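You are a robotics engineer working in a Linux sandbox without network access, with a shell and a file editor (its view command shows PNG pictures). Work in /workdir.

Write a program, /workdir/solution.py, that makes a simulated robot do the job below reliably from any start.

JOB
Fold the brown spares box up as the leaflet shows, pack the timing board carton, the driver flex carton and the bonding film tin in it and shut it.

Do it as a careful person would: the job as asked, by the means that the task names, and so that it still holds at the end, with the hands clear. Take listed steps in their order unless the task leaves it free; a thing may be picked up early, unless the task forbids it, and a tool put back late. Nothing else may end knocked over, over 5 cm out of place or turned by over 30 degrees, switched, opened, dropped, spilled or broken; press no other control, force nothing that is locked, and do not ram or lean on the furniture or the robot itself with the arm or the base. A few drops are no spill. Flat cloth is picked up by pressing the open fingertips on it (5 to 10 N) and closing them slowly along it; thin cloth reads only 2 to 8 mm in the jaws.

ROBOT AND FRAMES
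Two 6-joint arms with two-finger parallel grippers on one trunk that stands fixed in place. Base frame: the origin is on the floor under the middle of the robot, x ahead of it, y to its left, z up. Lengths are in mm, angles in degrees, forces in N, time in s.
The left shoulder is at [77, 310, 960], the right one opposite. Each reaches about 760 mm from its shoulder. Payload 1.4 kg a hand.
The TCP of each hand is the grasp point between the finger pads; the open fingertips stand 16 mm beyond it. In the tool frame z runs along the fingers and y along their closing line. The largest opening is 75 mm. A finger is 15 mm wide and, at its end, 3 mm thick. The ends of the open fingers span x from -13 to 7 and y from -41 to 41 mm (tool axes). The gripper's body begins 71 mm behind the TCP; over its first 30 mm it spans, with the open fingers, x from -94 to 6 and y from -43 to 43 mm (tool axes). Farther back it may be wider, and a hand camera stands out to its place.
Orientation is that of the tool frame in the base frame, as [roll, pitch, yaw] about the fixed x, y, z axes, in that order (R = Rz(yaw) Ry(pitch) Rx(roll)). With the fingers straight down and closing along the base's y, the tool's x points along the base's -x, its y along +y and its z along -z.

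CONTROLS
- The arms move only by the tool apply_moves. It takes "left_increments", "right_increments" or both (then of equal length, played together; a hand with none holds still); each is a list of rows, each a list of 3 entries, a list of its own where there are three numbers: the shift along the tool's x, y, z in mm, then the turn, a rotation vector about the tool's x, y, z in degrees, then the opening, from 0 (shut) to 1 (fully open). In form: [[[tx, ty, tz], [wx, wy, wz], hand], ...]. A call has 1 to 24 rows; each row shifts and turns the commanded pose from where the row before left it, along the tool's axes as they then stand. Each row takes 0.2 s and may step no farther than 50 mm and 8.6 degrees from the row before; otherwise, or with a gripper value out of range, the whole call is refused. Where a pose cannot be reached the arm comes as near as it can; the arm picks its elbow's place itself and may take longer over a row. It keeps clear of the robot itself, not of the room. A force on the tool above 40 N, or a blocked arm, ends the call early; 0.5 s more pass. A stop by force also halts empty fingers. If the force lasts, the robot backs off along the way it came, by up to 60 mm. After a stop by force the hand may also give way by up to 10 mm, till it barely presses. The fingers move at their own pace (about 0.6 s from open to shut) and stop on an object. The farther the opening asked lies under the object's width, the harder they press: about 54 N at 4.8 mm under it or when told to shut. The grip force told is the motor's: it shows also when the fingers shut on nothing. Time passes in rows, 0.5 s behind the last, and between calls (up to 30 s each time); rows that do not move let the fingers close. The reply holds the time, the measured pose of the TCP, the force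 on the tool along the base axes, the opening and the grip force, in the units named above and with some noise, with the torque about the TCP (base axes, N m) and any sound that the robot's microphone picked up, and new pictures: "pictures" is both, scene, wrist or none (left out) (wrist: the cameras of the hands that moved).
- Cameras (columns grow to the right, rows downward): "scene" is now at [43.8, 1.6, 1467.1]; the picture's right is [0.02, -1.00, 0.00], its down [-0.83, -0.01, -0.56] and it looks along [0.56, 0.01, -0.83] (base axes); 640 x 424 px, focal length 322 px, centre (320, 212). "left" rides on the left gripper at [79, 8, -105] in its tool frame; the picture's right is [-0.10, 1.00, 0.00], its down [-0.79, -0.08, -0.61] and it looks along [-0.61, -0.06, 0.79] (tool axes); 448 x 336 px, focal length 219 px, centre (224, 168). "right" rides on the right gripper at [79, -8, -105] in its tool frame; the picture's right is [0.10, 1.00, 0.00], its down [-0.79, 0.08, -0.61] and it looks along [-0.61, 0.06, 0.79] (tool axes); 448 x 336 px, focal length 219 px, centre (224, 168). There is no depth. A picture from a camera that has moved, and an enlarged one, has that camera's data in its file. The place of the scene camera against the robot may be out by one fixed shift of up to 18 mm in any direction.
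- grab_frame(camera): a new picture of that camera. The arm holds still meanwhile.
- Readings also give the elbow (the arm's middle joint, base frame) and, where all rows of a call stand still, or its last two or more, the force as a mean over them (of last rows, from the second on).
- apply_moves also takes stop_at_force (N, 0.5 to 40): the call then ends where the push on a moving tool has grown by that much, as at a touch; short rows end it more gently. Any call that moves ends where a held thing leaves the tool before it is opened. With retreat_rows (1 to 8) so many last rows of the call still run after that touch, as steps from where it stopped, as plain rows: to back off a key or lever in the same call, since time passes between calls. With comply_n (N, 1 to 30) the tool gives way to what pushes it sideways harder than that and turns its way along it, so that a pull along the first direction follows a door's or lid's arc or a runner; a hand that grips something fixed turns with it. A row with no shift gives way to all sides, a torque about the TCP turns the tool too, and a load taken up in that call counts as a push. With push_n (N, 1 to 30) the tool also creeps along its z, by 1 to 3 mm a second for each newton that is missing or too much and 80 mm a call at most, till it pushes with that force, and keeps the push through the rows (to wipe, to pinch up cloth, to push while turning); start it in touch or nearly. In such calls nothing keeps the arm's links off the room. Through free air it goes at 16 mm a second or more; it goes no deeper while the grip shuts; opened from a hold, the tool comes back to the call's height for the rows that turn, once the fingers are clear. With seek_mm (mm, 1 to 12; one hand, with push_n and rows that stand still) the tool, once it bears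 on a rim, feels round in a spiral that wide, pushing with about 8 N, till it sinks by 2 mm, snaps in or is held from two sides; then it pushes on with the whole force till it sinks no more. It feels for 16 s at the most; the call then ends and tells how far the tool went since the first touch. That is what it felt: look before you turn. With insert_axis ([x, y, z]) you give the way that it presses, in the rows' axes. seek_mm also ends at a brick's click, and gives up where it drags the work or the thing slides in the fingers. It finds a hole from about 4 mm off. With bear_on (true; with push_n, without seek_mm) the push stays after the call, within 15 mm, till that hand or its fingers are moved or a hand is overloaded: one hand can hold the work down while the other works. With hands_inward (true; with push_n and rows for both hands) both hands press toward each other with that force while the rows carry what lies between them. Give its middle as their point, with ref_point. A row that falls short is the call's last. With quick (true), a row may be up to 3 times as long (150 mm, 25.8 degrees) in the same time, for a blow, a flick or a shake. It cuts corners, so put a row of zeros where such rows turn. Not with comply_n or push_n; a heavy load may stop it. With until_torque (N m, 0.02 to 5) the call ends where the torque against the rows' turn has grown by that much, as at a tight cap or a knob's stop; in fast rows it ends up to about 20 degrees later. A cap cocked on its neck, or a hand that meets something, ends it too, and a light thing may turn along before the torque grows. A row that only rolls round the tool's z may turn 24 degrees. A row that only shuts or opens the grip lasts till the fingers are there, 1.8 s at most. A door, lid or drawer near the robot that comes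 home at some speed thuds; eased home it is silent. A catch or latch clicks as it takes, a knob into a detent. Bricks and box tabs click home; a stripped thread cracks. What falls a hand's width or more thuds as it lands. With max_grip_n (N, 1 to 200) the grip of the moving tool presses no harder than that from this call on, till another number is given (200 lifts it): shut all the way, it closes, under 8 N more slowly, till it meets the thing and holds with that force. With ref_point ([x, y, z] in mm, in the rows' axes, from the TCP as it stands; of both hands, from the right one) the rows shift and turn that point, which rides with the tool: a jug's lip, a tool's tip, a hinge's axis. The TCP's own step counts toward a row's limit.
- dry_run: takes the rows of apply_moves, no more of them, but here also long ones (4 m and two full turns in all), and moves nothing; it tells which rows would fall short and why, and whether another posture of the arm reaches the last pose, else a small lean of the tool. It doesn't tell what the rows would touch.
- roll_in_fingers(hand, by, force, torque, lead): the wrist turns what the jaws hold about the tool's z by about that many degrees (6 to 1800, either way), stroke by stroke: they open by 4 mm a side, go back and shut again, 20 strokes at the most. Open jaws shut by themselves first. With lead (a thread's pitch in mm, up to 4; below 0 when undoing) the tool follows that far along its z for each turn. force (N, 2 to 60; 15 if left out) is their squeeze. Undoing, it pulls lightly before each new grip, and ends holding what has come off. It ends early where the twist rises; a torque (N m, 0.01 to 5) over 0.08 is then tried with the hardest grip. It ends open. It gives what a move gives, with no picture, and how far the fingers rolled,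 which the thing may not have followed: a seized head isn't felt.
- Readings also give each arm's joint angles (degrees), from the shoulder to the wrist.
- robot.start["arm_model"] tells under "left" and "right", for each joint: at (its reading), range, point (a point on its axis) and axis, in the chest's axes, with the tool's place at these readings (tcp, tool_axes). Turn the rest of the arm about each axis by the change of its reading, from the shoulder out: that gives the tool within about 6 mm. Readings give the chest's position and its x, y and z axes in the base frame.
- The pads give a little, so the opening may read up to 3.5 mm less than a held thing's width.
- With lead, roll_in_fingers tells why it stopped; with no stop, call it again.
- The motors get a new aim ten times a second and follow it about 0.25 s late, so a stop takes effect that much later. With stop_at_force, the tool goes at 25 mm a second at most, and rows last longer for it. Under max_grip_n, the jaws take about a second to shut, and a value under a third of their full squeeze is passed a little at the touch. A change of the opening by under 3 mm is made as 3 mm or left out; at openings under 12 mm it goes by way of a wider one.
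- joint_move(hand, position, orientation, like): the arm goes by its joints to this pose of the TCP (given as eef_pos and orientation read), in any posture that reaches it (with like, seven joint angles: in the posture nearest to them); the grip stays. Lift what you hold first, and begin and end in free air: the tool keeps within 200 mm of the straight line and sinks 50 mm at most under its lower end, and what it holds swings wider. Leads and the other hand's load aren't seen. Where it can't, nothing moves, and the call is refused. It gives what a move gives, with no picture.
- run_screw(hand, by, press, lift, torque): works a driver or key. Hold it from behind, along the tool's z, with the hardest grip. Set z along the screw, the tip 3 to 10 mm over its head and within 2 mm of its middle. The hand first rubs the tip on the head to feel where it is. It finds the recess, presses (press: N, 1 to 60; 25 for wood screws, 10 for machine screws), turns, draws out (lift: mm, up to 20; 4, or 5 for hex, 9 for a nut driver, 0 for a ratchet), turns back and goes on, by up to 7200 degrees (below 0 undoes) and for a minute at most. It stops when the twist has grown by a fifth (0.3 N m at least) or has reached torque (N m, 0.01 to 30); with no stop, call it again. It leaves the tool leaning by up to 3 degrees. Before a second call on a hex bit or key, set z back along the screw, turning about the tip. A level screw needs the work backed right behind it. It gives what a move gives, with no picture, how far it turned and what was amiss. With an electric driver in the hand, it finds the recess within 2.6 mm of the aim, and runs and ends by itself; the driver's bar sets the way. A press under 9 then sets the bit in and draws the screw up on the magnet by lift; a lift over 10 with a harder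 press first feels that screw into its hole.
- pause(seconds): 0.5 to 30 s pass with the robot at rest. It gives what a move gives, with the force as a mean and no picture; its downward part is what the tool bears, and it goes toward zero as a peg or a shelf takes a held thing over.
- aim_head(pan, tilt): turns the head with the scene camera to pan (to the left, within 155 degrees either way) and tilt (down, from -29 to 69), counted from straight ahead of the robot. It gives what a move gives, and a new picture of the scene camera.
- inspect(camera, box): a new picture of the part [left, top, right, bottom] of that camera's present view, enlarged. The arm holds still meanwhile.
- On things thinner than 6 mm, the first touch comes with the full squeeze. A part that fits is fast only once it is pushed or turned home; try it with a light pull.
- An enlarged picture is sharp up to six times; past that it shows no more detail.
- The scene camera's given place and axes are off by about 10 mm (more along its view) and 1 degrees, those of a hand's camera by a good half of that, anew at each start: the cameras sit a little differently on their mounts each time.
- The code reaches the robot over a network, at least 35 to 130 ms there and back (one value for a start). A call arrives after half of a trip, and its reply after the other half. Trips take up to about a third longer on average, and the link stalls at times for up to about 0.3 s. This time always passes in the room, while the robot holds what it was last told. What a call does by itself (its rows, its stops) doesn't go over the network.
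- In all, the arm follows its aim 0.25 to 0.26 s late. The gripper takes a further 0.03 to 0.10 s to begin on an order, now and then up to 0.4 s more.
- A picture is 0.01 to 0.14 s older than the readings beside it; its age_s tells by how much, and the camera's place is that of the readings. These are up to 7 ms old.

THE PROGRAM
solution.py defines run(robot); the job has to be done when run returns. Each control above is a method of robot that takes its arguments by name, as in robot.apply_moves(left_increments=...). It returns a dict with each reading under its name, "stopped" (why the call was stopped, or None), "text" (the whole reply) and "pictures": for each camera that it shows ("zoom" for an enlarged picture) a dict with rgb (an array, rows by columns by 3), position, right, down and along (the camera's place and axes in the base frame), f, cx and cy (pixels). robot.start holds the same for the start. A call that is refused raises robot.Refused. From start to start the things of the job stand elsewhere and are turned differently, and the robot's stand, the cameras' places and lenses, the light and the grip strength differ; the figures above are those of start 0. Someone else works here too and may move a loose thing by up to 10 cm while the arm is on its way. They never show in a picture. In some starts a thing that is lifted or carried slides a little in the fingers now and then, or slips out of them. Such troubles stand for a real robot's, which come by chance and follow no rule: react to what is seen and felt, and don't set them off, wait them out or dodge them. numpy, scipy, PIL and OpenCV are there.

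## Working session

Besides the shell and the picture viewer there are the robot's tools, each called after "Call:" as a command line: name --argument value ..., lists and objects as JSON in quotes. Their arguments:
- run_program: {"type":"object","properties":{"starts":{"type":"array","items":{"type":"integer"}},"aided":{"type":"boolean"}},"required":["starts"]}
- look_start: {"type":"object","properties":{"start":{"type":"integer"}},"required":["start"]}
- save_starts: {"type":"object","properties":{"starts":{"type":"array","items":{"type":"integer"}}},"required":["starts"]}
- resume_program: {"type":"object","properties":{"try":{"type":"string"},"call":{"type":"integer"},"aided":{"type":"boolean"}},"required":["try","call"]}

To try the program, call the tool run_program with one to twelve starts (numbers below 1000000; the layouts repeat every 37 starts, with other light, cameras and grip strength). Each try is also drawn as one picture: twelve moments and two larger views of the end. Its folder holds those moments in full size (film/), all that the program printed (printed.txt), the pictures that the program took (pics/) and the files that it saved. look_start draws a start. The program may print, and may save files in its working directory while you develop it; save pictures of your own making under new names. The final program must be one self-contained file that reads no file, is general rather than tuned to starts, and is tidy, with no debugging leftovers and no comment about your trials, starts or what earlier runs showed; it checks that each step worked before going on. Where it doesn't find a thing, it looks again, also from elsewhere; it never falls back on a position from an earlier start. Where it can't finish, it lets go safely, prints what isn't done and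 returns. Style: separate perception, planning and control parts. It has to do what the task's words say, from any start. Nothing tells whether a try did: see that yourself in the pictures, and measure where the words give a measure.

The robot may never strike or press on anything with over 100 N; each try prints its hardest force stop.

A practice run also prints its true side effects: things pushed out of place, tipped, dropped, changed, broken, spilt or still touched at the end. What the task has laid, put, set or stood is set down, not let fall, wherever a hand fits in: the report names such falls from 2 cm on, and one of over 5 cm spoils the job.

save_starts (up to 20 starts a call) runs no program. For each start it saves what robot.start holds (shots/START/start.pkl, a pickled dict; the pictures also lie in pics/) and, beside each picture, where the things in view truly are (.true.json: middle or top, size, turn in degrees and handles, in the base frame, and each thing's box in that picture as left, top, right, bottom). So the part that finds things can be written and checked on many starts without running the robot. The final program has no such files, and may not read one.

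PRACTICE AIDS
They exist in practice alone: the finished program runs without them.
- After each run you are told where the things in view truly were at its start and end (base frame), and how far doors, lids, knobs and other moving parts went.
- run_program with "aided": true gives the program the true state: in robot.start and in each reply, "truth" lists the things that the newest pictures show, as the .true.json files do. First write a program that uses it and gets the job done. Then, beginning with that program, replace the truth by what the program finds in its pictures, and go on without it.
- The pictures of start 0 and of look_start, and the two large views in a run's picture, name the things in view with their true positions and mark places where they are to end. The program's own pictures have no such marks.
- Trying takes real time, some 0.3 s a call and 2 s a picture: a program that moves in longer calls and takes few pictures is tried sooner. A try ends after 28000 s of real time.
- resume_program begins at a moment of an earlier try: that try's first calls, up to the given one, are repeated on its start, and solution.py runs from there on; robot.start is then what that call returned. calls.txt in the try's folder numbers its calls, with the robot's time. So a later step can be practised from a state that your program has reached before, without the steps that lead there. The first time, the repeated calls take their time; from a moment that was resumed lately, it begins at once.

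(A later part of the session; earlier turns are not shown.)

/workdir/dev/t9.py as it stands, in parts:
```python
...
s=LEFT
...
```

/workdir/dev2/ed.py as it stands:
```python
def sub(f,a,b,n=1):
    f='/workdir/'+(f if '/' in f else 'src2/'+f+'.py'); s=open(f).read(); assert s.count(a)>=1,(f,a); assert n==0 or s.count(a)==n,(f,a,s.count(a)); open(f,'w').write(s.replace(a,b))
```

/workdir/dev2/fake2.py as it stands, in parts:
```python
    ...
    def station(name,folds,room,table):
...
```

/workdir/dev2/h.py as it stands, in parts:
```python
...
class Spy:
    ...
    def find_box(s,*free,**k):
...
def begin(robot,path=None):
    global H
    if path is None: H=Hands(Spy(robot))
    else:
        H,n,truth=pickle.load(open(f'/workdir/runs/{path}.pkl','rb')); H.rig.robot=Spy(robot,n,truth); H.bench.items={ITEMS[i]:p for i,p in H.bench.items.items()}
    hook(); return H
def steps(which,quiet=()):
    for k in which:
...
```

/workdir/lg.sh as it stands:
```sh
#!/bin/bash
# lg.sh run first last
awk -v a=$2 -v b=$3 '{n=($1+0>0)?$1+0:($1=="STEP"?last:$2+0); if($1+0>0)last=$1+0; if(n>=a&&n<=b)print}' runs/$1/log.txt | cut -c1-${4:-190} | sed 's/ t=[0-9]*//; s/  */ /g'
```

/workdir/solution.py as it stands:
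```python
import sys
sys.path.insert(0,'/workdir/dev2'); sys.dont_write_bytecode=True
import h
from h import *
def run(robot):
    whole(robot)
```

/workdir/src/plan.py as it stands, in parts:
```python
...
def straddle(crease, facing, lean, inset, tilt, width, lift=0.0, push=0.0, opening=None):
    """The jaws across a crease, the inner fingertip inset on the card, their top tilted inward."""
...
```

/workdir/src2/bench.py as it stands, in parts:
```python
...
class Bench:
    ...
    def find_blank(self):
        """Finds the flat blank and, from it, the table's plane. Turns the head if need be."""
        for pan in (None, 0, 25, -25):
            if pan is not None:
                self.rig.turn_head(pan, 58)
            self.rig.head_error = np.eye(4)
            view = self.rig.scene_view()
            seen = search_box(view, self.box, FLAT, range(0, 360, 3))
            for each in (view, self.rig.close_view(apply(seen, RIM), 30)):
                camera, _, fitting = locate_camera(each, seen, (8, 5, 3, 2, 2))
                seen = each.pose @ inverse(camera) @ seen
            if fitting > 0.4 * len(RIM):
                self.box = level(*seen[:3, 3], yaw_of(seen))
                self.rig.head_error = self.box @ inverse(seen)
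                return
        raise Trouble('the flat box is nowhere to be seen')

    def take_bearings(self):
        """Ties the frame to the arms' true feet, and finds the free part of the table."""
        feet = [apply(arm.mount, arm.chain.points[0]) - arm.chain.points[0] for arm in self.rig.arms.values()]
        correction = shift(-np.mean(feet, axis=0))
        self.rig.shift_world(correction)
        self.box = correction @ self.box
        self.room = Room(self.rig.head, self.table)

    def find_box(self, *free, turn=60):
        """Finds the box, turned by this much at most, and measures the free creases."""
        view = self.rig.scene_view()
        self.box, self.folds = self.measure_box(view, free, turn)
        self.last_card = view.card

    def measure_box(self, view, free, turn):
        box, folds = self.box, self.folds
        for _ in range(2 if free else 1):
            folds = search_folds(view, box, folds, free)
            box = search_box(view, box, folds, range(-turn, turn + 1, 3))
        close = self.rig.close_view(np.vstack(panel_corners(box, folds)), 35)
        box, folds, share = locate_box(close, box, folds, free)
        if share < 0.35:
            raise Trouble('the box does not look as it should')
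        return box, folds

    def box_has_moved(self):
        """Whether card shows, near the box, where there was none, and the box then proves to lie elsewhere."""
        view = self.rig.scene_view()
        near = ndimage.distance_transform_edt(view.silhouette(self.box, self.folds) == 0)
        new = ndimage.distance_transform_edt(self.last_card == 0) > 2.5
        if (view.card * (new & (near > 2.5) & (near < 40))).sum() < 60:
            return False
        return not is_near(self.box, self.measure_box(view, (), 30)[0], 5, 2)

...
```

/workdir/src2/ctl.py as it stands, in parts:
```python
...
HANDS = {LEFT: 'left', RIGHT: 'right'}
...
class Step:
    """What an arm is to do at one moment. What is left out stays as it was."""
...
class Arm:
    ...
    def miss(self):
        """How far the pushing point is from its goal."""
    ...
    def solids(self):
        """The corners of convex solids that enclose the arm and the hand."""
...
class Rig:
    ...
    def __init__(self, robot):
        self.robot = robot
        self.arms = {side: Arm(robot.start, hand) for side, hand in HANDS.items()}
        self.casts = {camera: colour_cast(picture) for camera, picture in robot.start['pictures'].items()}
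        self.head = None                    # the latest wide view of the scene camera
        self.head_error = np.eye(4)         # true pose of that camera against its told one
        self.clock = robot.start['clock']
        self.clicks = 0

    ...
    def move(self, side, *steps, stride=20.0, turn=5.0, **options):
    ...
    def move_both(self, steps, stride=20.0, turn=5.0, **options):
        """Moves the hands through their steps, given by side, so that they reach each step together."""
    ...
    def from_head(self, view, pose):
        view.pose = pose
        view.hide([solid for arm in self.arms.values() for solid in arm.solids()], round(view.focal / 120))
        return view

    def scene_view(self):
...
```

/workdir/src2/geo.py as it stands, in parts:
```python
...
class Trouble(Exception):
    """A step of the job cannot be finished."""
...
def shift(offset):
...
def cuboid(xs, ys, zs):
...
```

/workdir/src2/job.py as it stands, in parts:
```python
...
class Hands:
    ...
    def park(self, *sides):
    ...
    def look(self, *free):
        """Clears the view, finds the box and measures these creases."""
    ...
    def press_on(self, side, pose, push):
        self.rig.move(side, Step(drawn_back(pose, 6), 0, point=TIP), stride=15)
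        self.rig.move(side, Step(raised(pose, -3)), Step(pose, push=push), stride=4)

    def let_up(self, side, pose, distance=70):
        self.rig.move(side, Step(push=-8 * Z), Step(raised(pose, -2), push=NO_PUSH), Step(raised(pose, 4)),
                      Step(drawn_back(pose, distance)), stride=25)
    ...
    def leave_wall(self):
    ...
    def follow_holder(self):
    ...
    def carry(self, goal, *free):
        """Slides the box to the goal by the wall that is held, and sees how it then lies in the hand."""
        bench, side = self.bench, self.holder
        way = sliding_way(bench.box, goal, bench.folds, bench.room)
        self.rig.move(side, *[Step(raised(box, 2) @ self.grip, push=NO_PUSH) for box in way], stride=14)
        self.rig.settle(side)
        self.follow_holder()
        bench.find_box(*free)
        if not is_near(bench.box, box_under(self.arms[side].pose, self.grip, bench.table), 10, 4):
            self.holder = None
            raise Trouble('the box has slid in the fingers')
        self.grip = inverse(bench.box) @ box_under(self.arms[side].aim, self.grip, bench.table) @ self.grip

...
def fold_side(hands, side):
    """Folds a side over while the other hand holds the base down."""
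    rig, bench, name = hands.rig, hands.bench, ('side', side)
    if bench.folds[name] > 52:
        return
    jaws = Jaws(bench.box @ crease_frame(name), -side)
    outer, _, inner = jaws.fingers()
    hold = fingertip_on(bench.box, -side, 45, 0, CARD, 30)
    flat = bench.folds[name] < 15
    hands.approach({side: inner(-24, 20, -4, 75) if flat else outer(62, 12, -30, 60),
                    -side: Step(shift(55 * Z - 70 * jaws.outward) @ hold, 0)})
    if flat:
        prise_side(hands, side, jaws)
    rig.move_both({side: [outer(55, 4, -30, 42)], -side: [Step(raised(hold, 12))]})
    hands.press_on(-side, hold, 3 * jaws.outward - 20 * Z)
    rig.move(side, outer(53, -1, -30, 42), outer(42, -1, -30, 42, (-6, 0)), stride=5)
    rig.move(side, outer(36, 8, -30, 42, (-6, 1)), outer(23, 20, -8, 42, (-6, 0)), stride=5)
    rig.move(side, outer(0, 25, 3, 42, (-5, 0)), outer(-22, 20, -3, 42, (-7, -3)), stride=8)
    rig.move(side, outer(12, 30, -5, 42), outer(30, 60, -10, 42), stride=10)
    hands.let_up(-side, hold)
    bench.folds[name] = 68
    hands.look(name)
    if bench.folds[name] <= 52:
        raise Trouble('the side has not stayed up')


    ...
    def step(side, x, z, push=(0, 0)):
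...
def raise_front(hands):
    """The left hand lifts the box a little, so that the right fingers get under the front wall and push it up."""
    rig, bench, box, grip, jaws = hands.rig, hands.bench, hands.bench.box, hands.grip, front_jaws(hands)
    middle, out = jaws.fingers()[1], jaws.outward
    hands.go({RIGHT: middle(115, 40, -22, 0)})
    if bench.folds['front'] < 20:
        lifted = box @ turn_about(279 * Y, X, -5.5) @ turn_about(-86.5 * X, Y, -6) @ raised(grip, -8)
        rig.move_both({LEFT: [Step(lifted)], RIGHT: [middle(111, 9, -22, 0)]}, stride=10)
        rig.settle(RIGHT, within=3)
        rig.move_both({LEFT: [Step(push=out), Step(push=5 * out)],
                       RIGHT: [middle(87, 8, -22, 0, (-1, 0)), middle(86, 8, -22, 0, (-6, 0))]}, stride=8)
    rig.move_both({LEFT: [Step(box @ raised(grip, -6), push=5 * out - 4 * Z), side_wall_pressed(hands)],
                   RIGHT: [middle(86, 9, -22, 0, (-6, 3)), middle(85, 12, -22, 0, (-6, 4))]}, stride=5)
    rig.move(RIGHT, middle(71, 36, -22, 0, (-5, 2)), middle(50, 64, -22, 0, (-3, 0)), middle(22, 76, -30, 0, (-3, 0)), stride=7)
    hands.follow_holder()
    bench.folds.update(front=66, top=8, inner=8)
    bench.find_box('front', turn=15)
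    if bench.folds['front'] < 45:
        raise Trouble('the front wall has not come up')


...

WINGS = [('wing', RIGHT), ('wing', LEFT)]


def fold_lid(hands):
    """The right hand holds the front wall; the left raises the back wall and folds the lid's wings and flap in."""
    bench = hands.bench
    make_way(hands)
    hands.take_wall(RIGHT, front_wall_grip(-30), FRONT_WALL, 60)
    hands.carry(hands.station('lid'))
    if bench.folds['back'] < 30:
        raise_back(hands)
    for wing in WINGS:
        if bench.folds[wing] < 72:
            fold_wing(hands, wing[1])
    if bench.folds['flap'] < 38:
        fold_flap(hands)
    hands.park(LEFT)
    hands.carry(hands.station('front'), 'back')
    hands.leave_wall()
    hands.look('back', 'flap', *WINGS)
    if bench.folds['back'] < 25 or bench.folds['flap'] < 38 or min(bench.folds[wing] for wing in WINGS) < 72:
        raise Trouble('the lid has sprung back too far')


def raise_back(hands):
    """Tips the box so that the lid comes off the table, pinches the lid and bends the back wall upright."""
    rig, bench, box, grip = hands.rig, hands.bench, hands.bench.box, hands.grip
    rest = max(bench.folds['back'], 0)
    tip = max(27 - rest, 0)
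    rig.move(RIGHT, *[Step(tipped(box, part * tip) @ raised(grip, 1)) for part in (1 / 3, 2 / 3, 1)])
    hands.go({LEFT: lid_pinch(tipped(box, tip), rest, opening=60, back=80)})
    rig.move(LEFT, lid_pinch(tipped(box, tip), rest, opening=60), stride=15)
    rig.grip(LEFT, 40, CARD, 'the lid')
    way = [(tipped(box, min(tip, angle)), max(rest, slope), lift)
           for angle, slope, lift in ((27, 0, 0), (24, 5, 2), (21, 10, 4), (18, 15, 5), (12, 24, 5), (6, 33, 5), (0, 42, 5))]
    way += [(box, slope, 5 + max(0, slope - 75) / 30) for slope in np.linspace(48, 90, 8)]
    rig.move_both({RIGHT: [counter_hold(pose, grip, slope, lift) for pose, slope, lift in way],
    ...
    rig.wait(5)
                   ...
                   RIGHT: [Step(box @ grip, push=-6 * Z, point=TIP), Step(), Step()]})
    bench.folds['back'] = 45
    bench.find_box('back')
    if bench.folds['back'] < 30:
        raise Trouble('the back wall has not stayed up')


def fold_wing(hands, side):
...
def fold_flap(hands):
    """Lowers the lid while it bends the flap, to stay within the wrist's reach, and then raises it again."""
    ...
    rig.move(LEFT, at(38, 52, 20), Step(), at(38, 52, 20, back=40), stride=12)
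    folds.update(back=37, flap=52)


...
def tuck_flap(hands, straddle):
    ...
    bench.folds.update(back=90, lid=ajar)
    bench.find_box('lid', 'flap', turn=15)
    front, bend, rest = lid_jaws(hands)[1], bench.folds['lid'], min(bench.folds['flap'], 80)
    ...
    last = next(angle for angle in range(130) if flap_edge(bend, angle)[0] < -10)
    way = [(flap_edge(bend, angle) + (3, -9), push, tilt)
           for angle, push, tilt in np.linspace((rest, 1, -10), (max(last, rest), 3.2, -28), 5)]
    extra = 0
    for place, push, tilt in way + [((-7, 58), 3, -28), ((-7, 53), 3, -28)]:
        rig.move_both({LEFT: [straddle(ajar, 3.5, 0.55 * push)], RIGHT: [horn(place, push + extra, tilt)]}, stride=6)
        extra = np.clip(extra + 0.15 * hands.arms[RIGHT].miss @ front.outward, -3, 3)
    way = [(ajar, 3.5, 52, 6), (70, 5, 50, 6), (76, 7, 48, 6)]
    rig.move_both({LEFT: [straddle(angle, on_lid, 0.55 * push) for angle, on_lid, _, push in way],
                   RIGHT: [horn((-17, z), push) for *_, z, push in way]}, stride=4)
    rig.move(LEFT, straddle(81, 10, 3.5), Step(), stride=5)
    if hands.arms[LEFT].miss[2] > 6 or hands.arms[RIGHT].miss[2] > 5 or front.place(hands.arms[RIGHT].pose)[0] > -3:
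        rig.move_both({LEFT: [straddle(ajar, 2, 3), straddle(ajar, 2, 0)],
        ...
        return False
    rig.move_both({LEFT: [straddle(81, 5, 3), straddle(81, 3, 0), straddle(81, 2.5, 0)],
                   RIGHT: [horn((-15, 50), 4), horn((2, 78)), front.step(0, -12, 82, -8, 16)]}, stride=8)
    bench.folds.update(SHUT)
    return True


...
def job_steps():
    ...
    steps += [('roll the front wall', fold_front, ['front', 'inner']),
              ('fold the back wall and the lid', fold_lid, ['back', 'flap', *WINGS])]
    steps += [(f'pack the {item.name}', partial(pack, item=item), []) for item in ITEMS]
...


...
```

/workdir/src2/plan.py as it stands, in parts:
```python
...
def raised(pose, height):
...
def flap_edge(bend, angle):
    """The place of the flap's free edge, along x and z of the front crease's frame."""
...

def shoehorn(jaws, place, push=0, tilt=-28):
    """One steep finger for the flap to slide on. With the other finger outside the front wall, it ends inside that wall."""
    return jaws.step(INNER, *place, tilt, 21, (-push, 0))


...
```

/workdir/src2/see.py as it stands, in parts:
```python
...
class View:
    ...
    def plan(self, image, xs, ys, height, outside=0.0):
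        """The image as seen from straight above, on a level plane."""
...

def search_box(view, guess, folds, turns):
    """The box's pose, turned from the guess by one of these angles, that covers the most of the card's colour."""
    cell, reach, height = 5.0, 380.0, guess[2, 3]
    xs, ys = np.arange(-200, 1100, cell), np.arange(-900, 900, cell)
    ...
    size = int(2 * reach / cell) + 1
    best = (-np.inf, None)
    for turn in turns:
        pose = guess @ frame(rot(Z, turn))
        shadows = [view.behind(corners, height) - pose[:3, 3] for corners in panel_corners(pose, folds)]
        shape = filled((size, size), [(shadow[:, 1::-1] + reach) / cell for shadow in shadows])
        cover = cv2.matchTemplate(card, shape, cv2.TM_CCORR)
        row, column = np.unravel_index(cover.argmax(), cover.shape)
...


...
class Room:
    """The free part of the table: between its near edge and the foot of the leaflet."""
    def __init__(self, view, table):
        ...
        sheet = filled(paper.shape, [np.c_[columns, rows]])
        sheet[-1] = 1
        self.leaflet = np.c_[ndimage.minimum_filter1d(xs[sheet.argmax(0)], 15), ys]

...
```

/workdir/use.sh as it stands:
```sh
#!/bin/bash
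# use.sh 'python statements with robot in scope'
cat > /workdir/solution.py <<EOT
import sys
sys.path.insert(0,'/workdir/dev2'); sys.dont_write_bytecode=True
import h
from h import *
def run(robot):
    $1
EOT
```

```bash
cd /workdir/dev2; python3 - <<'E'
from ed import sub
# perception: local search, leaflet drawings masked
sub('see','''def search_box(view, guess, folds, turns):
    """The box's pose, turned from the guess by one of these angles, that covers the most of the card's colour."""
''','''def search_box(view, guess, folds, distance, most_turn):
    """The box's pose, within this distance and turn of the guess, that covers the most of the card's colour."""
''')
sub('see','''    best = (-np.inf, None)
    for turn in turns:
''','''    too_far = np.hypot(xs[:1 - size, None] + reach - guess[0, 3], ys[:1 - size] + reach - guess[1, 3]) > distance
    best = (-np.inf, guess)
    for turn in range(-most_turn, most_turn + 1, 3):
''')
sub('see','cover = cv2.matchTemplate(card, shape, cv2.TM_CCORR)','cover = np.where(too_far, -np.inf, cv2.matchTemplate(card, shape, cv2.TM_CCORR))')
sub('see','''        sheet[-1] = 1
''','''        labels, count = ndimage.label(ndimage.binary_opening(sheet * view.plan(view.card, xs, ys, table) > 0.3))
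        self.drawings = [cuboid(xs, ys, (table,))[labels.ravel() == k + 1] for k in range(count)]    # brown like the box
        sheet[-1] = 1
''')
sub('ctl','''        self.clock = robot.start['clock']
''','''        self.ignored = []                   # sets of points that mark what is of no concern in its views
        self.clock = robot.start['clock']
''')
sub('ctl','for solid in arm.solids()], round','for solid in arm.solids()] + self.ignored, round')
sub('bench','search_box(view, self.box, FLAT, range(0, 360, 3))','search_box(view, self.box, FLAT, np.inf, 180)')
sub('bench','''        self.room = Room(self.rig.head, self.table)
''','''        self.room = Room(self.rig.head, self.table)
        self.rig.ignored = self.room.drawings
''')
sub('bench','''    def find_box(self, *free, turn=60):
        """Finds the box, turned by this much at most, and measures the free creases."""
        view = self.rig.scene_view()
        self.box, self.folds = self.measure_box(view, free, turn)
        self.last_card = view.card

    def measure_box(self, view, free, turn):
''','''    def find_box(self, *free, held=False):
        """Finds the box and measures the free creases. A box that is held can only be close to where it is thought to be."""
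        view = self.rig.scene_view()
        try:
            self.box, self.folds = self.measure_box(view, free, *((25, 12) if held else (160, 60)))
        except Trouble:
            if held:
                raise
            self.box, self.folds = self.measure_box(view, free, np.inf, 180)
        self.last_card = view.card

    def measure_box(self, view, free, distance, turn):
''')
sub('bench','search_box(view, box, folds, range(-turn, turn + 1, 3))','search_box(view, box, folds, distance, turn)')
sub('bench','self.measure_box(view, (), 30)[0]','self.measure_box(view, (), 130, 30)[0]')
sub('job','''        self.follow_holder()
        bench.find_box(*free)
''','''        self.follow_holder()
        bench.find_box(*free, held=True)
''')
sub('job',"bench.find_box('front', turn=15)","bench.find_box('front', held=True)")
sub('job',"bench.find_box('lid', 'flap', turn=15)","bench.find_box('lid', 'flap', held=True)")
# holder passes over the side that is up
sub('job','''    rig.move_both({side: [outer(55, 4, -30, 42)], -side: [Step(raised(hold, 12))]})
''','''    rig.move_both({side: [outer(56, 8, -30, 52), outer(55, 4, -30, 42)],
                   -side: [Step(shift(55 * Z - 20 * jaws.outward) @ hold), Step(raised(hold, 12))]})
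''')
sub('job','''        self.rig.move(side, Step(raised(pose, -3)), Step(pose, push=push), stride=4)
''','''        self.rig.move(side, Step(raised(pose, -3)), Step(pose, push=push), stride=4)
        if self.arms[side].miss[2] > 12:
            raise Trouble(f'the {HANDS[side]} hand has come down on something else')
''')
# lid logic
sub('job','''    hands.carry(hands.station('lid'))
    if bench.folds['back'] < 30:
        raise_back(hands)
    for wing in WINGS:
        if bench.folds[wing] < 72:
            fold_wing(hands, wing[1])
    if bench.folds['flap'] < 38:
        fold_flap(hands)
    hands.park(LEFT)
    hands.carry(hands.station('front'), 'back')
    hands.leave_wall()
    hands.look('back', 'flap', *WINGS)
    if bench.folds['back'] < 25 or bench.folds['flap'] < 38 or min(bench.folds[wing] for wing in WINGS) < 72:
        raise Trouble('the lid has sprung back too far')
''','''    if not lid_is_folded(bench.folds):
        hands.carry(hands.station('lid'))
    wings = [wing for wing in WINGS if bench.folds[wing] < LID_FOLDED[wing]]
    if bench.folds['back'] < (38 if wings else LID_FOLDED['back']):
        raise_back(hands)
    for _, side in wings:
        fold_wing(hands, side)
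    if bench.folds['flap'] < LID_FOLDED['flap']:
        fold_flap(hands)
    hands.park(LEFT)
    hands.carry(hands.station('front'), 'back')
    hands.leave_wall()
    hands.look(*LID_FOLDED)
    if not lid_is_folded(bench.folds):
        raise Trouble('the lid has sprung back too far')


def lid_is_folded(folds):
    return all(folds[name] >= least for name, least in LID_FOLDED.items())
''')
sub('job','''WINGS = [('wing', RIGHT), ('wing', LEFT)]
''','''WINGS = [('wing', RIGHT), ('wing', LEFT)]
LID_FOLDED = {'back': 21, 'flap': 32, **dict.fromkeys(WINGS, 65)}   # the least angles at which these creases have to rest
''')
sub('job',"fold_lid, ['back', 'flap', *WINGS])","fold_lid, list(LID_FOLDED))")
sub('job','''    bench.folds['back'] = 45
    bench.find_box('back')
''','''    bench.folds.update(back=45, flap=min(bench.folds['flap'], 20))
    bench.find_box('back', held=True)
''')
sub('job',"    folds.update(back=37, flap=52)","    folds.update(back=31, flap=52)")
# tuck
sub('job','''    for place, push, tilt in way + [((-7, 58), 3, -28), ((-7, 53), 3, -28)]:
        rig.move_both({LEFT: [straddle(ajar, 3.5, 0.55 * push)], RIGHT: [horn(place, push + extra, tilt)]}, stride=6)
        extra = np.clip(extra + 0.15 * hands.arms[RIGHT].miss @ front.outward, -3, 3)
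    way = [(ajar, 3.5, 52, 6), (70, 5, 50, 6), (76, 7, 48, 6)]
    rig.move_both({LEFT: [straddle(angle, on_lid, 0.55 * push) for angle, on_lid, _, push in way],
                   RIGHT: [horn((-17, z), push) for *_, z, push in way]}, stride=4)
    rig.move(LEFT, straddle(81, 10, 3.5), Step(), stride=5)
''','''    for angle, on_lid, place, push, tilt in way + [(64, 5, (-7, 58), 3, -28), (67, 6, (-7, 53), 3, -28)]:
        rig.move_both({LEFT: [straddle(angle, on_lid, 0.55 * push)], RIGHT: [horn(place, push + extra, tilt)]}, stride=6)
        extra = np.clip(extra + 0.15 * hands.arms[RIGHT].miss @ front.outward, -3, 3)
    rig.move_both({LEFT: [straddle(angle, on_lid, 3.3) for angle, on_lid in ((68, 7), (72, 8), (76, 11))],
                   RIGHT: [horn((-17, 52), 6), horn((-16, 44), 6, -24, 19), horn((-15, 37), 6, -20, 17)]}, stride=4)
    rig.move(LEFT, straddle(80, 16, 3.3), Step(), stride=5)
''')
sub('job','''    way = [(flap_edge(bend, angle) + (3, -9), push, tilt)
''','''    way = [(ajar, 3.5, flap_edge(bend, angle) + (3, -9), push, tilt)
''')
sub('job','''    rig.move_both({LEFT: [straddle(81, 5, 3), straddle(81, 3, 0), straddle(81, 2.5, 0)],
                   RIGHT: [horn((-15, 50), 4), horn((2, 78)), front.step(0, -12, 82, -8, 16)]}, stride=8)
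''','''    rig.move_both({LEFT: [straddle(81, 14, 2), straddle(81, 6, 0), straddle(81, 2.5, 0)],
                   RIGHT: [horn((-12, 52), 2, -20, 17), horn((2, 78), 0, -20, 17), front.step(0, -12, 82, -8, 16)]}, stride=8)
''')
sub('plan','''def shoehorn(jaws, place, push=0, tilt=-28):''','''def shoehorn(jaws, place, push=0, tilt=-28, opening=21):''')
sub('plan','jaws.step(INNER, *place, tilt, 21, (-push, 0))','jaws.step(INNER, *place, tilt, opening, (-push, 0))')
sub('dev2/h.py','''H.bench.items={ITEMS[i]:p for i,p in H.bench.items.items()}
''','''H.bench.items={ITEMS[i]:p for i,p in H.bench.items.items()}
        if not hasattr(H.rig,'ignored'): H.rig.ignored=[]
''')
E
cat t9.py; cat fake2.py | head -60; grep -h "LOOK.*raise_back" ../runs/077*/log.txt; grep -h "LOOK.*carry.*back" ../runs/077*/log.txt | head -20
```

```text
import sys,pickle,glob; sys.path.insert(0,'/workdir/src2'); sys.dont_write_bytecode=True
from job import *
np.set_printoptions(precision=1,suppress=True,linewidth=200)
def load(f):
    rgb,pose,focal,centre,hidden,cast,box,folds,free,true=pickle.load(open(f,'rb'))
    v=View(dict(rgb=rgb,f=focal,cx=centre[0]+.5,cy=centre[1]+.5,right=pose[:3,0],down=pose[:3,1],along=pose[:3,2],position=pose[:3,3]),cast); v.hidden=np.float32(hidden)
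    return v,box,folds,free,true
if __name__=='__main__':
  for f in sys.argv[1:]:
    v,box,folds,free,true=load(f); free=('back','lid','flap')
    b,F,s=locate_box(v,box,folds,free); print(f,'%.2f'%s,[(n,round(F[n]),round(true[n])) for n in free])
"""Fake runs with real calibrations and a box that is set down a little off its stations."""
import sys; sys.path.insert(0,'/workdir/dev2'); sys.dont_write_bytecode=True
from fake import *
import h as hh
def withcal(n,run,seed,leaf=None):
    h=fake(n,leaf); H,_,_=pickle.load(open(f'/workdir/runs/{run}/s3.pkl','rb'))
    for s in SIDES:
        a,b=h.arms[s],H.arms[s]; a.offsets,a.mount=b.offsets,b.mount.copy(); a.mount[2,3]+=740-H.bench.table
    rng=np.random.default_rng(seed); st=plan.station
    off={k:(rng.uniform(-8,8,2),rng.uniform(-3,3)) for k in STATIONS}
    def station(name,folds,room,table):
        b=st(name,folds,room,table); d,y=off[name]; return level(*(b[:2,3]+d),table,yaw_of(b)+y)
    job.station=station
    return h
if __name__=='__main__':
  for spec in sys.argv[1:]:
    n,run,seed,*lf=spec.split(':'); h=withcal(int(n),run,int(seed),*map(int,lf)); print('==',spec)
    for name,step,_ in job_steps()[4:]:
        try: step(h)
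        except Trouble as e: print('  TROUBLE',name,e); import traceback; print([f'{f.name}:{f.lineno}' for f in traceback.extract_tb(e.__traceback__)]); break
        g=h.rig; lim=dict(joint=2,elbow=32,trunk=6,table=12,gap=4,leaf=15)
        w=[f'{k}={float(v):.0f}:{w}@{c}'.replace(', ',',') for k,(v,w,c) in sorted(g.worst.items()) if v<lim[k]]; g.worst={}
        if w or 'ears' in name: print('  ',name[:18],h.bench.box[:2,3].round(),round(yaw_of(h.bench.box)),*w)
  LOOK 350 raise_back:422 share 0.74 [-2.6  2.7] 0.5 back 45/44
  LOOK 401 raise_back:422 share 0.39 [-4.9  3.2] -3.4 back 41/44
  LOOK 462 raise_back:422 share 0.70 [-3.4  4. ] 0.6 back 46/45
  LOOK 349 raise_back:422 share 0.58 [-1.3 -8.2] -0.8 back 45/44
  LOOK 335 raise_back:422 share 0.67 [-2.2  1.3] 0.8 back 45/44
  LOOK 388 raise_back:422 share 0.76 [-2.1  1.6] 0.5 back 44/44
  LOOK 284 raise_back:422 share 0.78 [-2.2 -9.1] -0.9 back 45/44
  LOOK 343 raise_back:422 share 0.58 [-15.3   6.3] 0.3 back 45/44
  LOOK 367 raise_back:422 share 0.81 [ 8.5 -3. ] -0.2 back 44/44
  LOOK 369 raise_back:422 share 0.60 [-2.7 -2.1] -0.9 back 45/44
  LOOK 375 carry:81 share 0.33 [-2.8  2.2] 0.0 back 37/30
  LOOK 407 carry:81 share 0.32 [-5.8  2.3] 0.1 back 41/43
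  LOOK 433 carry:81 share 0.31 [-2.5  2.6] -0.7 back 37/30
  LOOK 475 carry:81 share 0.27 [-5.2  4.1] -0.1 back 37/31
  LOOK 379 carry:81 share 0.92 [ 4.7 -4.7] -2.0 back 31/30
  LOOK 464 carry:81 share 0.74 [-0.2 -6.8] -0.8 back 27/29 lid 2/-0 flap 50/50
  LOOK 547 carry:81 share 0.86 [ 1.  -6.5] -1.0 back 48/48 lid 35/35 flap 58/58
  LOOK 360 carry:81 share 0.09 [-4.1  2.6] 0.6 back 37/30
  LOOK 394 carry:81 share 0.64 [ 9.1 -0.4] 6.5 back 61/44
  LOOK 428 carry:81 share 0.95 [-2.8  0.3] 0.5 back 41/42
  LOOK 514 carry:81 share 0.82 [-2.1  0.1] 0.5 back 41/41 lid 0/-0 flap 124/104
  LOOK 554 carry:81 share 0.85 [-1.7  5.7] 0.8 back 58/51 lid 44/51 flap 110/103
  LOOK 597 carry:81 share 0.95 [-0.8  1.2] 0.8 back 51/51 lid 53/52 flap 106/103
  LOOK 309 carry:81 share 0.75 [ 2.2 -8.3] 0.4 back 40/31
  LOOK 388 carry:81 share 0.90 [ 0.4 -8.6] -0.6 back 28/29 lid 2/-0 flap 49/50
  LOOK 493 carry:81 share 0.90 [-0.7 -8.9] -1.3 back 45/45 lid 33/34 flap 62/61
  LOOK 369 carry:81 share 0.91 [-11.6   7.5] -0.5 back 32/32
  LOOK 461 carry:81 share 0.76 [-12.9   6.9] -0.3 back 27/30 lid 2/-0 flap 50/51
  LOOK 540 carry:81 share 0.75 [-13.7   5.7] 0.2 back 46/47 lid 36/35 flap 58/59
  LOOK 393 carry:81 share 0.85 [10.1 -1.7] -0.5 back 30/30
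```

```bash
cd /workdir/dev2; python3 - <<'E'
from ed import sub
sub('job',"hands.carry(hands.station('front'), 'back')","hands.carry(hands.station('front'))")
sub('job',"""    if bench.folds['back'] < 30:
        raise Trouble('the back wall has not stayed up')""","""    if bench.folds['back'] < 38:
        raise Trouble('the back wall has not stayed up')""")
E
cd ..; ./use.sh 'H=begin(robot,"071_start15/s14"); job.TRIES=1; steps([15])'; cd dev2; timeout 500 python3 fake2.py 15:070_start15:1 2>&1 | tail -20
```

```text
== 15:070_start15:1
   draw the blank int [354.   7.] -92 leaf=12:r@drag:162
Traceback (most recent call last):
  File "/workdir/dev2/fake2.py", line 19, in <module>
    try: step(h)
         ~~~~^^^
  File "/workdir/src2/job.py", line 122, in calibrate
    camera, covariance, fitting = locate_camera(hands.rig.hand_view(side), box)
                                  ~~~~~~~~~~~~~^^^^^^^^^^^^^^^^^^^^^^^^^^^^^^^^
  File "/workdir/src2/see.py", line 150, in locate_camera
    camera = inverse(box) @ view.pose
                            ^^^^^^^^^
AttributeError: 'NoneType' object has no attribute 'pose'
```

Call:
resume_program --try "071_start15" --call 406 --aided true

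```text
start 15: the program ran to its end; ended at 806 s after 44 calls; force stops 0; side effects: none; picture: runs/078_start15/film.png
truly, at the start (base frame, mm): brown spares box middle [364.0, 15.0, 741.0], turned -115.0 degrees; timing board carton middle [358.0, 327.0, 749.0], turned 93.0 degrees; brown spares box inside top [365.0, 15.0, 743.0], turned -115.0 degrees; driver flex carton middle [248.0, -142.0, 749.0], turned -71.0 degrees; bonding film tin middle [378.0, -175.0, 749.0], turned -90.0 degrees; brown spares box left front ear middle [324.0, 154.0, 741.0], turned to -0.0 degrees (shut 90.0, open 0.0); brown spares box left side middle [410.0, 114.0, 741.0], turned to 0.0 degrees (shut 90.0, open 0.0); brown spares box front wall middle [280.0, 54.0, 741.0], turned to -0.0 degrees (shut 90.0, open 0.0); brown spares box wall top middle [257.0, 65.0, 741.0], turned to -0.0 degrees (shut 90.0, open 0.0); brown spares box inner wall middle [234.0, 76.0, 741.0], turned to 0.0 degrees (shut 90.0, open 0.0); brown spares box left back ear middle [492.0, 76.0, 741.0], turned to 0.0 degrees (shut 90.0, open 0.0); brown spares box right side middle [318.0, -84.0, 741.0], turned to 0.0 degrees (shut 90.0, open 0.0); brown spares box right front ear middle [232.0, -44.0, 741.0], turned to -0.0 degrees (shut 90.0, open 0.0); brown spares box right back ear middle [400.0, -122.0, 741.0], turned to 0.0 degrees (shut 90.0, open 0.0); brown spares box back wall middle [447.0, -23.0, 741.0], turned to -0.0 degrees (shut 90.0, open 0.0); brown spares box left lid wing middle [569.0, 29.0, 741.0], turned to 0.0 degrees (shut 90.0, open 0.0)
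truly, at the end (base frame, mm): brown spares box middle [414.0, -76.0, 741.0], turned -1.0 degrees; timing board carton middle [371.0, -71.0, 752.0], turned 90.0 degrees; brown spares box inside top [414.0, -74.0, 743.0], turned -1.0 degrees; driver flex carton middle [452.0, -43.0, 752.0], turned -1.0 degrees; brown spares box wall top middle [414.0, -142.0, 787.0], turned to 83.2 degrees (shut 90.0, open 0.0); brown spares box front wall middle [414.0, -145.0, 764.0], turned to 89.4 degrees (shut 90.0, open 0.0); brown spares box inner wall middle [414.0, -138.0, 765.0], turned to 96.2 degrees (shut 90.0, open 0.0); brown spares box lid flap middle [414.0, -134.0, 765.0], turned to 85.1 degrees (shut 90.0, open 0.0); brown spares box left side middle [328.0, -75.0, 764.0], turned to 89.4 degrees (shut 90.0, open 0.0); brown spares box left lid wing middle [332.0, -70.0, 768.0], turned to 89.9 degrees (shut 90.0, open 0.0); brown spares box lid middle [414.0, -69.0, 785.0], turned to 94.1 degrees (shut 90.0, open 0.0)
truly, parts that move: brown spares box left front ear turns from 90 (shut) to 0 (open) degrees: -0 at the start, -0 to 89.6 on the way, 89.6 at the end; brown spares box left side turns from 90 (shut) to 0 (open) degrees: 0 at the start, 0 to 89.4 on the way, 89.4 at the end; brown spares box front wall turns from 90 (shut) to 0 (open) degrees: -0 at the start, -0 to 90.5 on the way, 89.4 at the end; brown spares box wall top turns from 90 (shut) to 0 (open) degrees: -0 at the start, -0 to 87 on the way, 83.2 at the end; brown spares box inner wall turns from 90 (shut) to 0 (open) degrees: 0 at the start, 0 to 96.2 on the way, 96.2 at the end; brown spares box left back ear turns from 90 (shut) to 0 (open) degrees: 0 at the start, 0 to 90.1 on the way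, 89.4 at the end; brown spares box right side turns from 90 (shut) to 0 (open) degrees: 0 at the start, 0 to 89.4 on the way, 89.4 at the end; brown spares box right front ear turns from 90 (shut) to 0 (open) degrees: -0 at the start, -0 to -0 on the way, -0 at the end
15 shut the box call 450 t=805 (414,-76,-1) Lfe=90 Ls=89 front=89 top=83 inner=96 Lbe=89 Rs=89 Rfe=90 Rbe=89 back=87 Lw=90 Rw=89 lid=94 flap=85
```

```bash
cd /workdir; ./lg.sh 078_start15 425 450 200; grep -o "right front ear[^;]*" runs/078_start15/*.txt | sort | uniq -c | head
```

```text
425 swing_lid_over:622 lid=53 (415,-69,-1) |l [-4 29 76] miss[-4 1 -7] F[-0 -0 -0] w61.7 |r [-3 -73 32] miss[-3 -2 -4] F[-1 1 1] w25.0
426 swing_lid_over:624 (415,-69,-1) |r [-2 -105 52] miss[-2 -1 -3] F[1 -1 -1] w24.8
427 tuck_flap:630 lid=61 (415,-73,-1) |l [-4 22 69] miss[-4 1 -4] F[2 -1 -3] w61.7 |r [-2 -116 94] miss[-2 -2 -1] F[2 0 1] w21.8
 LOOK 429 tuck_flap:632 share 0.88 [6.6 8.8] 1.6 lid 62/61 flap 50/50
430 tuck_flap:635 (415,-73,-1) |r [-2 -93 81] miss[-2 -1 -3] F[2 -0 0] w21.8
431 tuck_flap:636 (415,-73,-1) |r [2 -91 83] miss[2 -0 -0] F[-0 -1 -0] w21.8
432 tuck_flap:636 (415,-73,-1) |r [2 -91 84] miss[2 0 0] F[-2 1 -0] w21.8
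433 tuck_flap:636 (415,-73,-1) |r [-4 -92 80] miss[-4 -1 -4] F[-1 1 0] w21.8
434 tuck_flap:636 (415,-73,-1) |r [-2 -92 82] miss[-2 -1 -2] F[1 0 0] w21.8
435 tuck_flap:642 (415,-73,-1) |l [-5 32 63] miss[-4 0 -5] F[1 -3 -3] w61.7 |r [-3 -83 84] miss[-3 -1 -0] F[2 2 0] w21.7
436 tuck_flap:642 flap=61 (415,-73,-1) |l [-5 35 61] miss[-4 0 -5] F[1 -2 -3] w61.7 |r [-3 -79 77] miss[-3 -0 0] F[-1 1 -0] w21.7
437 tuck_flap:642 flap=72 (415,-73,-1) |l [-5 38 59] miss[-5 0 -5] F[0 -4 -2] w61.6 |r [-3 -75 71] miss[-3 -1 0] F[-0 2 -0] w21.7
438 tuck_flap:642 flap=84 (415,-73,-1) |l [-5 40 58] miss[-5 0 -5] F[2 -3 -3] w61.6 |r [-3 -69 66] miss[-3 -0 0] F[1 2 0] w21.6
439 tuck_flap:642 flap=96 (415,-73,-1) |l [-5 42 56] miss[-5 0 -5] F[1 -4 -2] w61.6 |r [-2 -61 62] miss[-2 1 -0] F[-0 2 -1] w21.6
440 tuck_flap:642 lid=64 (415,-73,-1) |l [-5 37 58] miss[-5 1 -5] F[0 -2 -4] w61.7 |r [-2 -62 57] miss[-2 -0 -1] F[-1 3 -1] w21.6
441 tuck_flap:642 lid=67 (415,-73,-1) |l [-5 35 58] miss[-4 1 -4] F[0 -4 -7] w61.7 |r [-2 -62 51] miss[-2 -0 -2] F[-0 2 0] w21.5
442 tuck_flap:644 inner=96 lid=80 flap=107 (415,-73,-1) |l [-5 32 50] miss[-4 -0 -6] F[2 -6 -10] w58.4 |r [-4 -58 31] miss[-4 -4 -6] F[3 6 2] w17.4
443 tuck_flap:646 back=89 lid=84 (415,-73,-1) |l [-4 30 49] miss[-3 1 -4] F[1 -8 -16] w58.4
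444 tuck_flap:651 lid=94 flap=86 (414,-76,-1) |l [-6 18 44] miss[-5 -1 -12] F[-0 1 -2] w58.6 |r [0 -58 80] miss[0 -1 -2] F[2 0 -1] w15.0
445 press_lid:661 (414,-76,-1) |r [-1 -59 47] miss[-1 -2 0] F[0 0 -15] w14.9
446 press_lid:664 (414,-76,-1) |l [-13 28 107] miss[-1 1 0] F[-0 -0 0] w58.6
447 press_lid:665 (414,-76,-1) |r [0 -90 100] miss[0 -1 -0] F[-2 0 1] w15.0
448 shut_box:595 (414,-76,-1) |l [-156 508 206] miss[1 2 2] F[-1 -1 -0] w58.6 |r [-169 -375 204] miss[-3 -1 -0] F[-1 0 -1] w15.0
 LOOK 450 shut_box:595 share 0.83 [ 6.8 10.4] 1.5 back 90/87 lid 93/94 flap 53/85
STEP 15 shut the box call 450 (414,-76,-1) Lfe=90 Ls=89 front=89 top=83 inner=96 Lbe=89 Rs=89 Rfe=90 Rbe=89 back=87 Lw=90 Rw=89 lid=94 flap=85
```

```bash
cd /workdir; ./use.sh 'whole(robot)'; cp -r src2 old/src2_079
```

```text
(no output)
```

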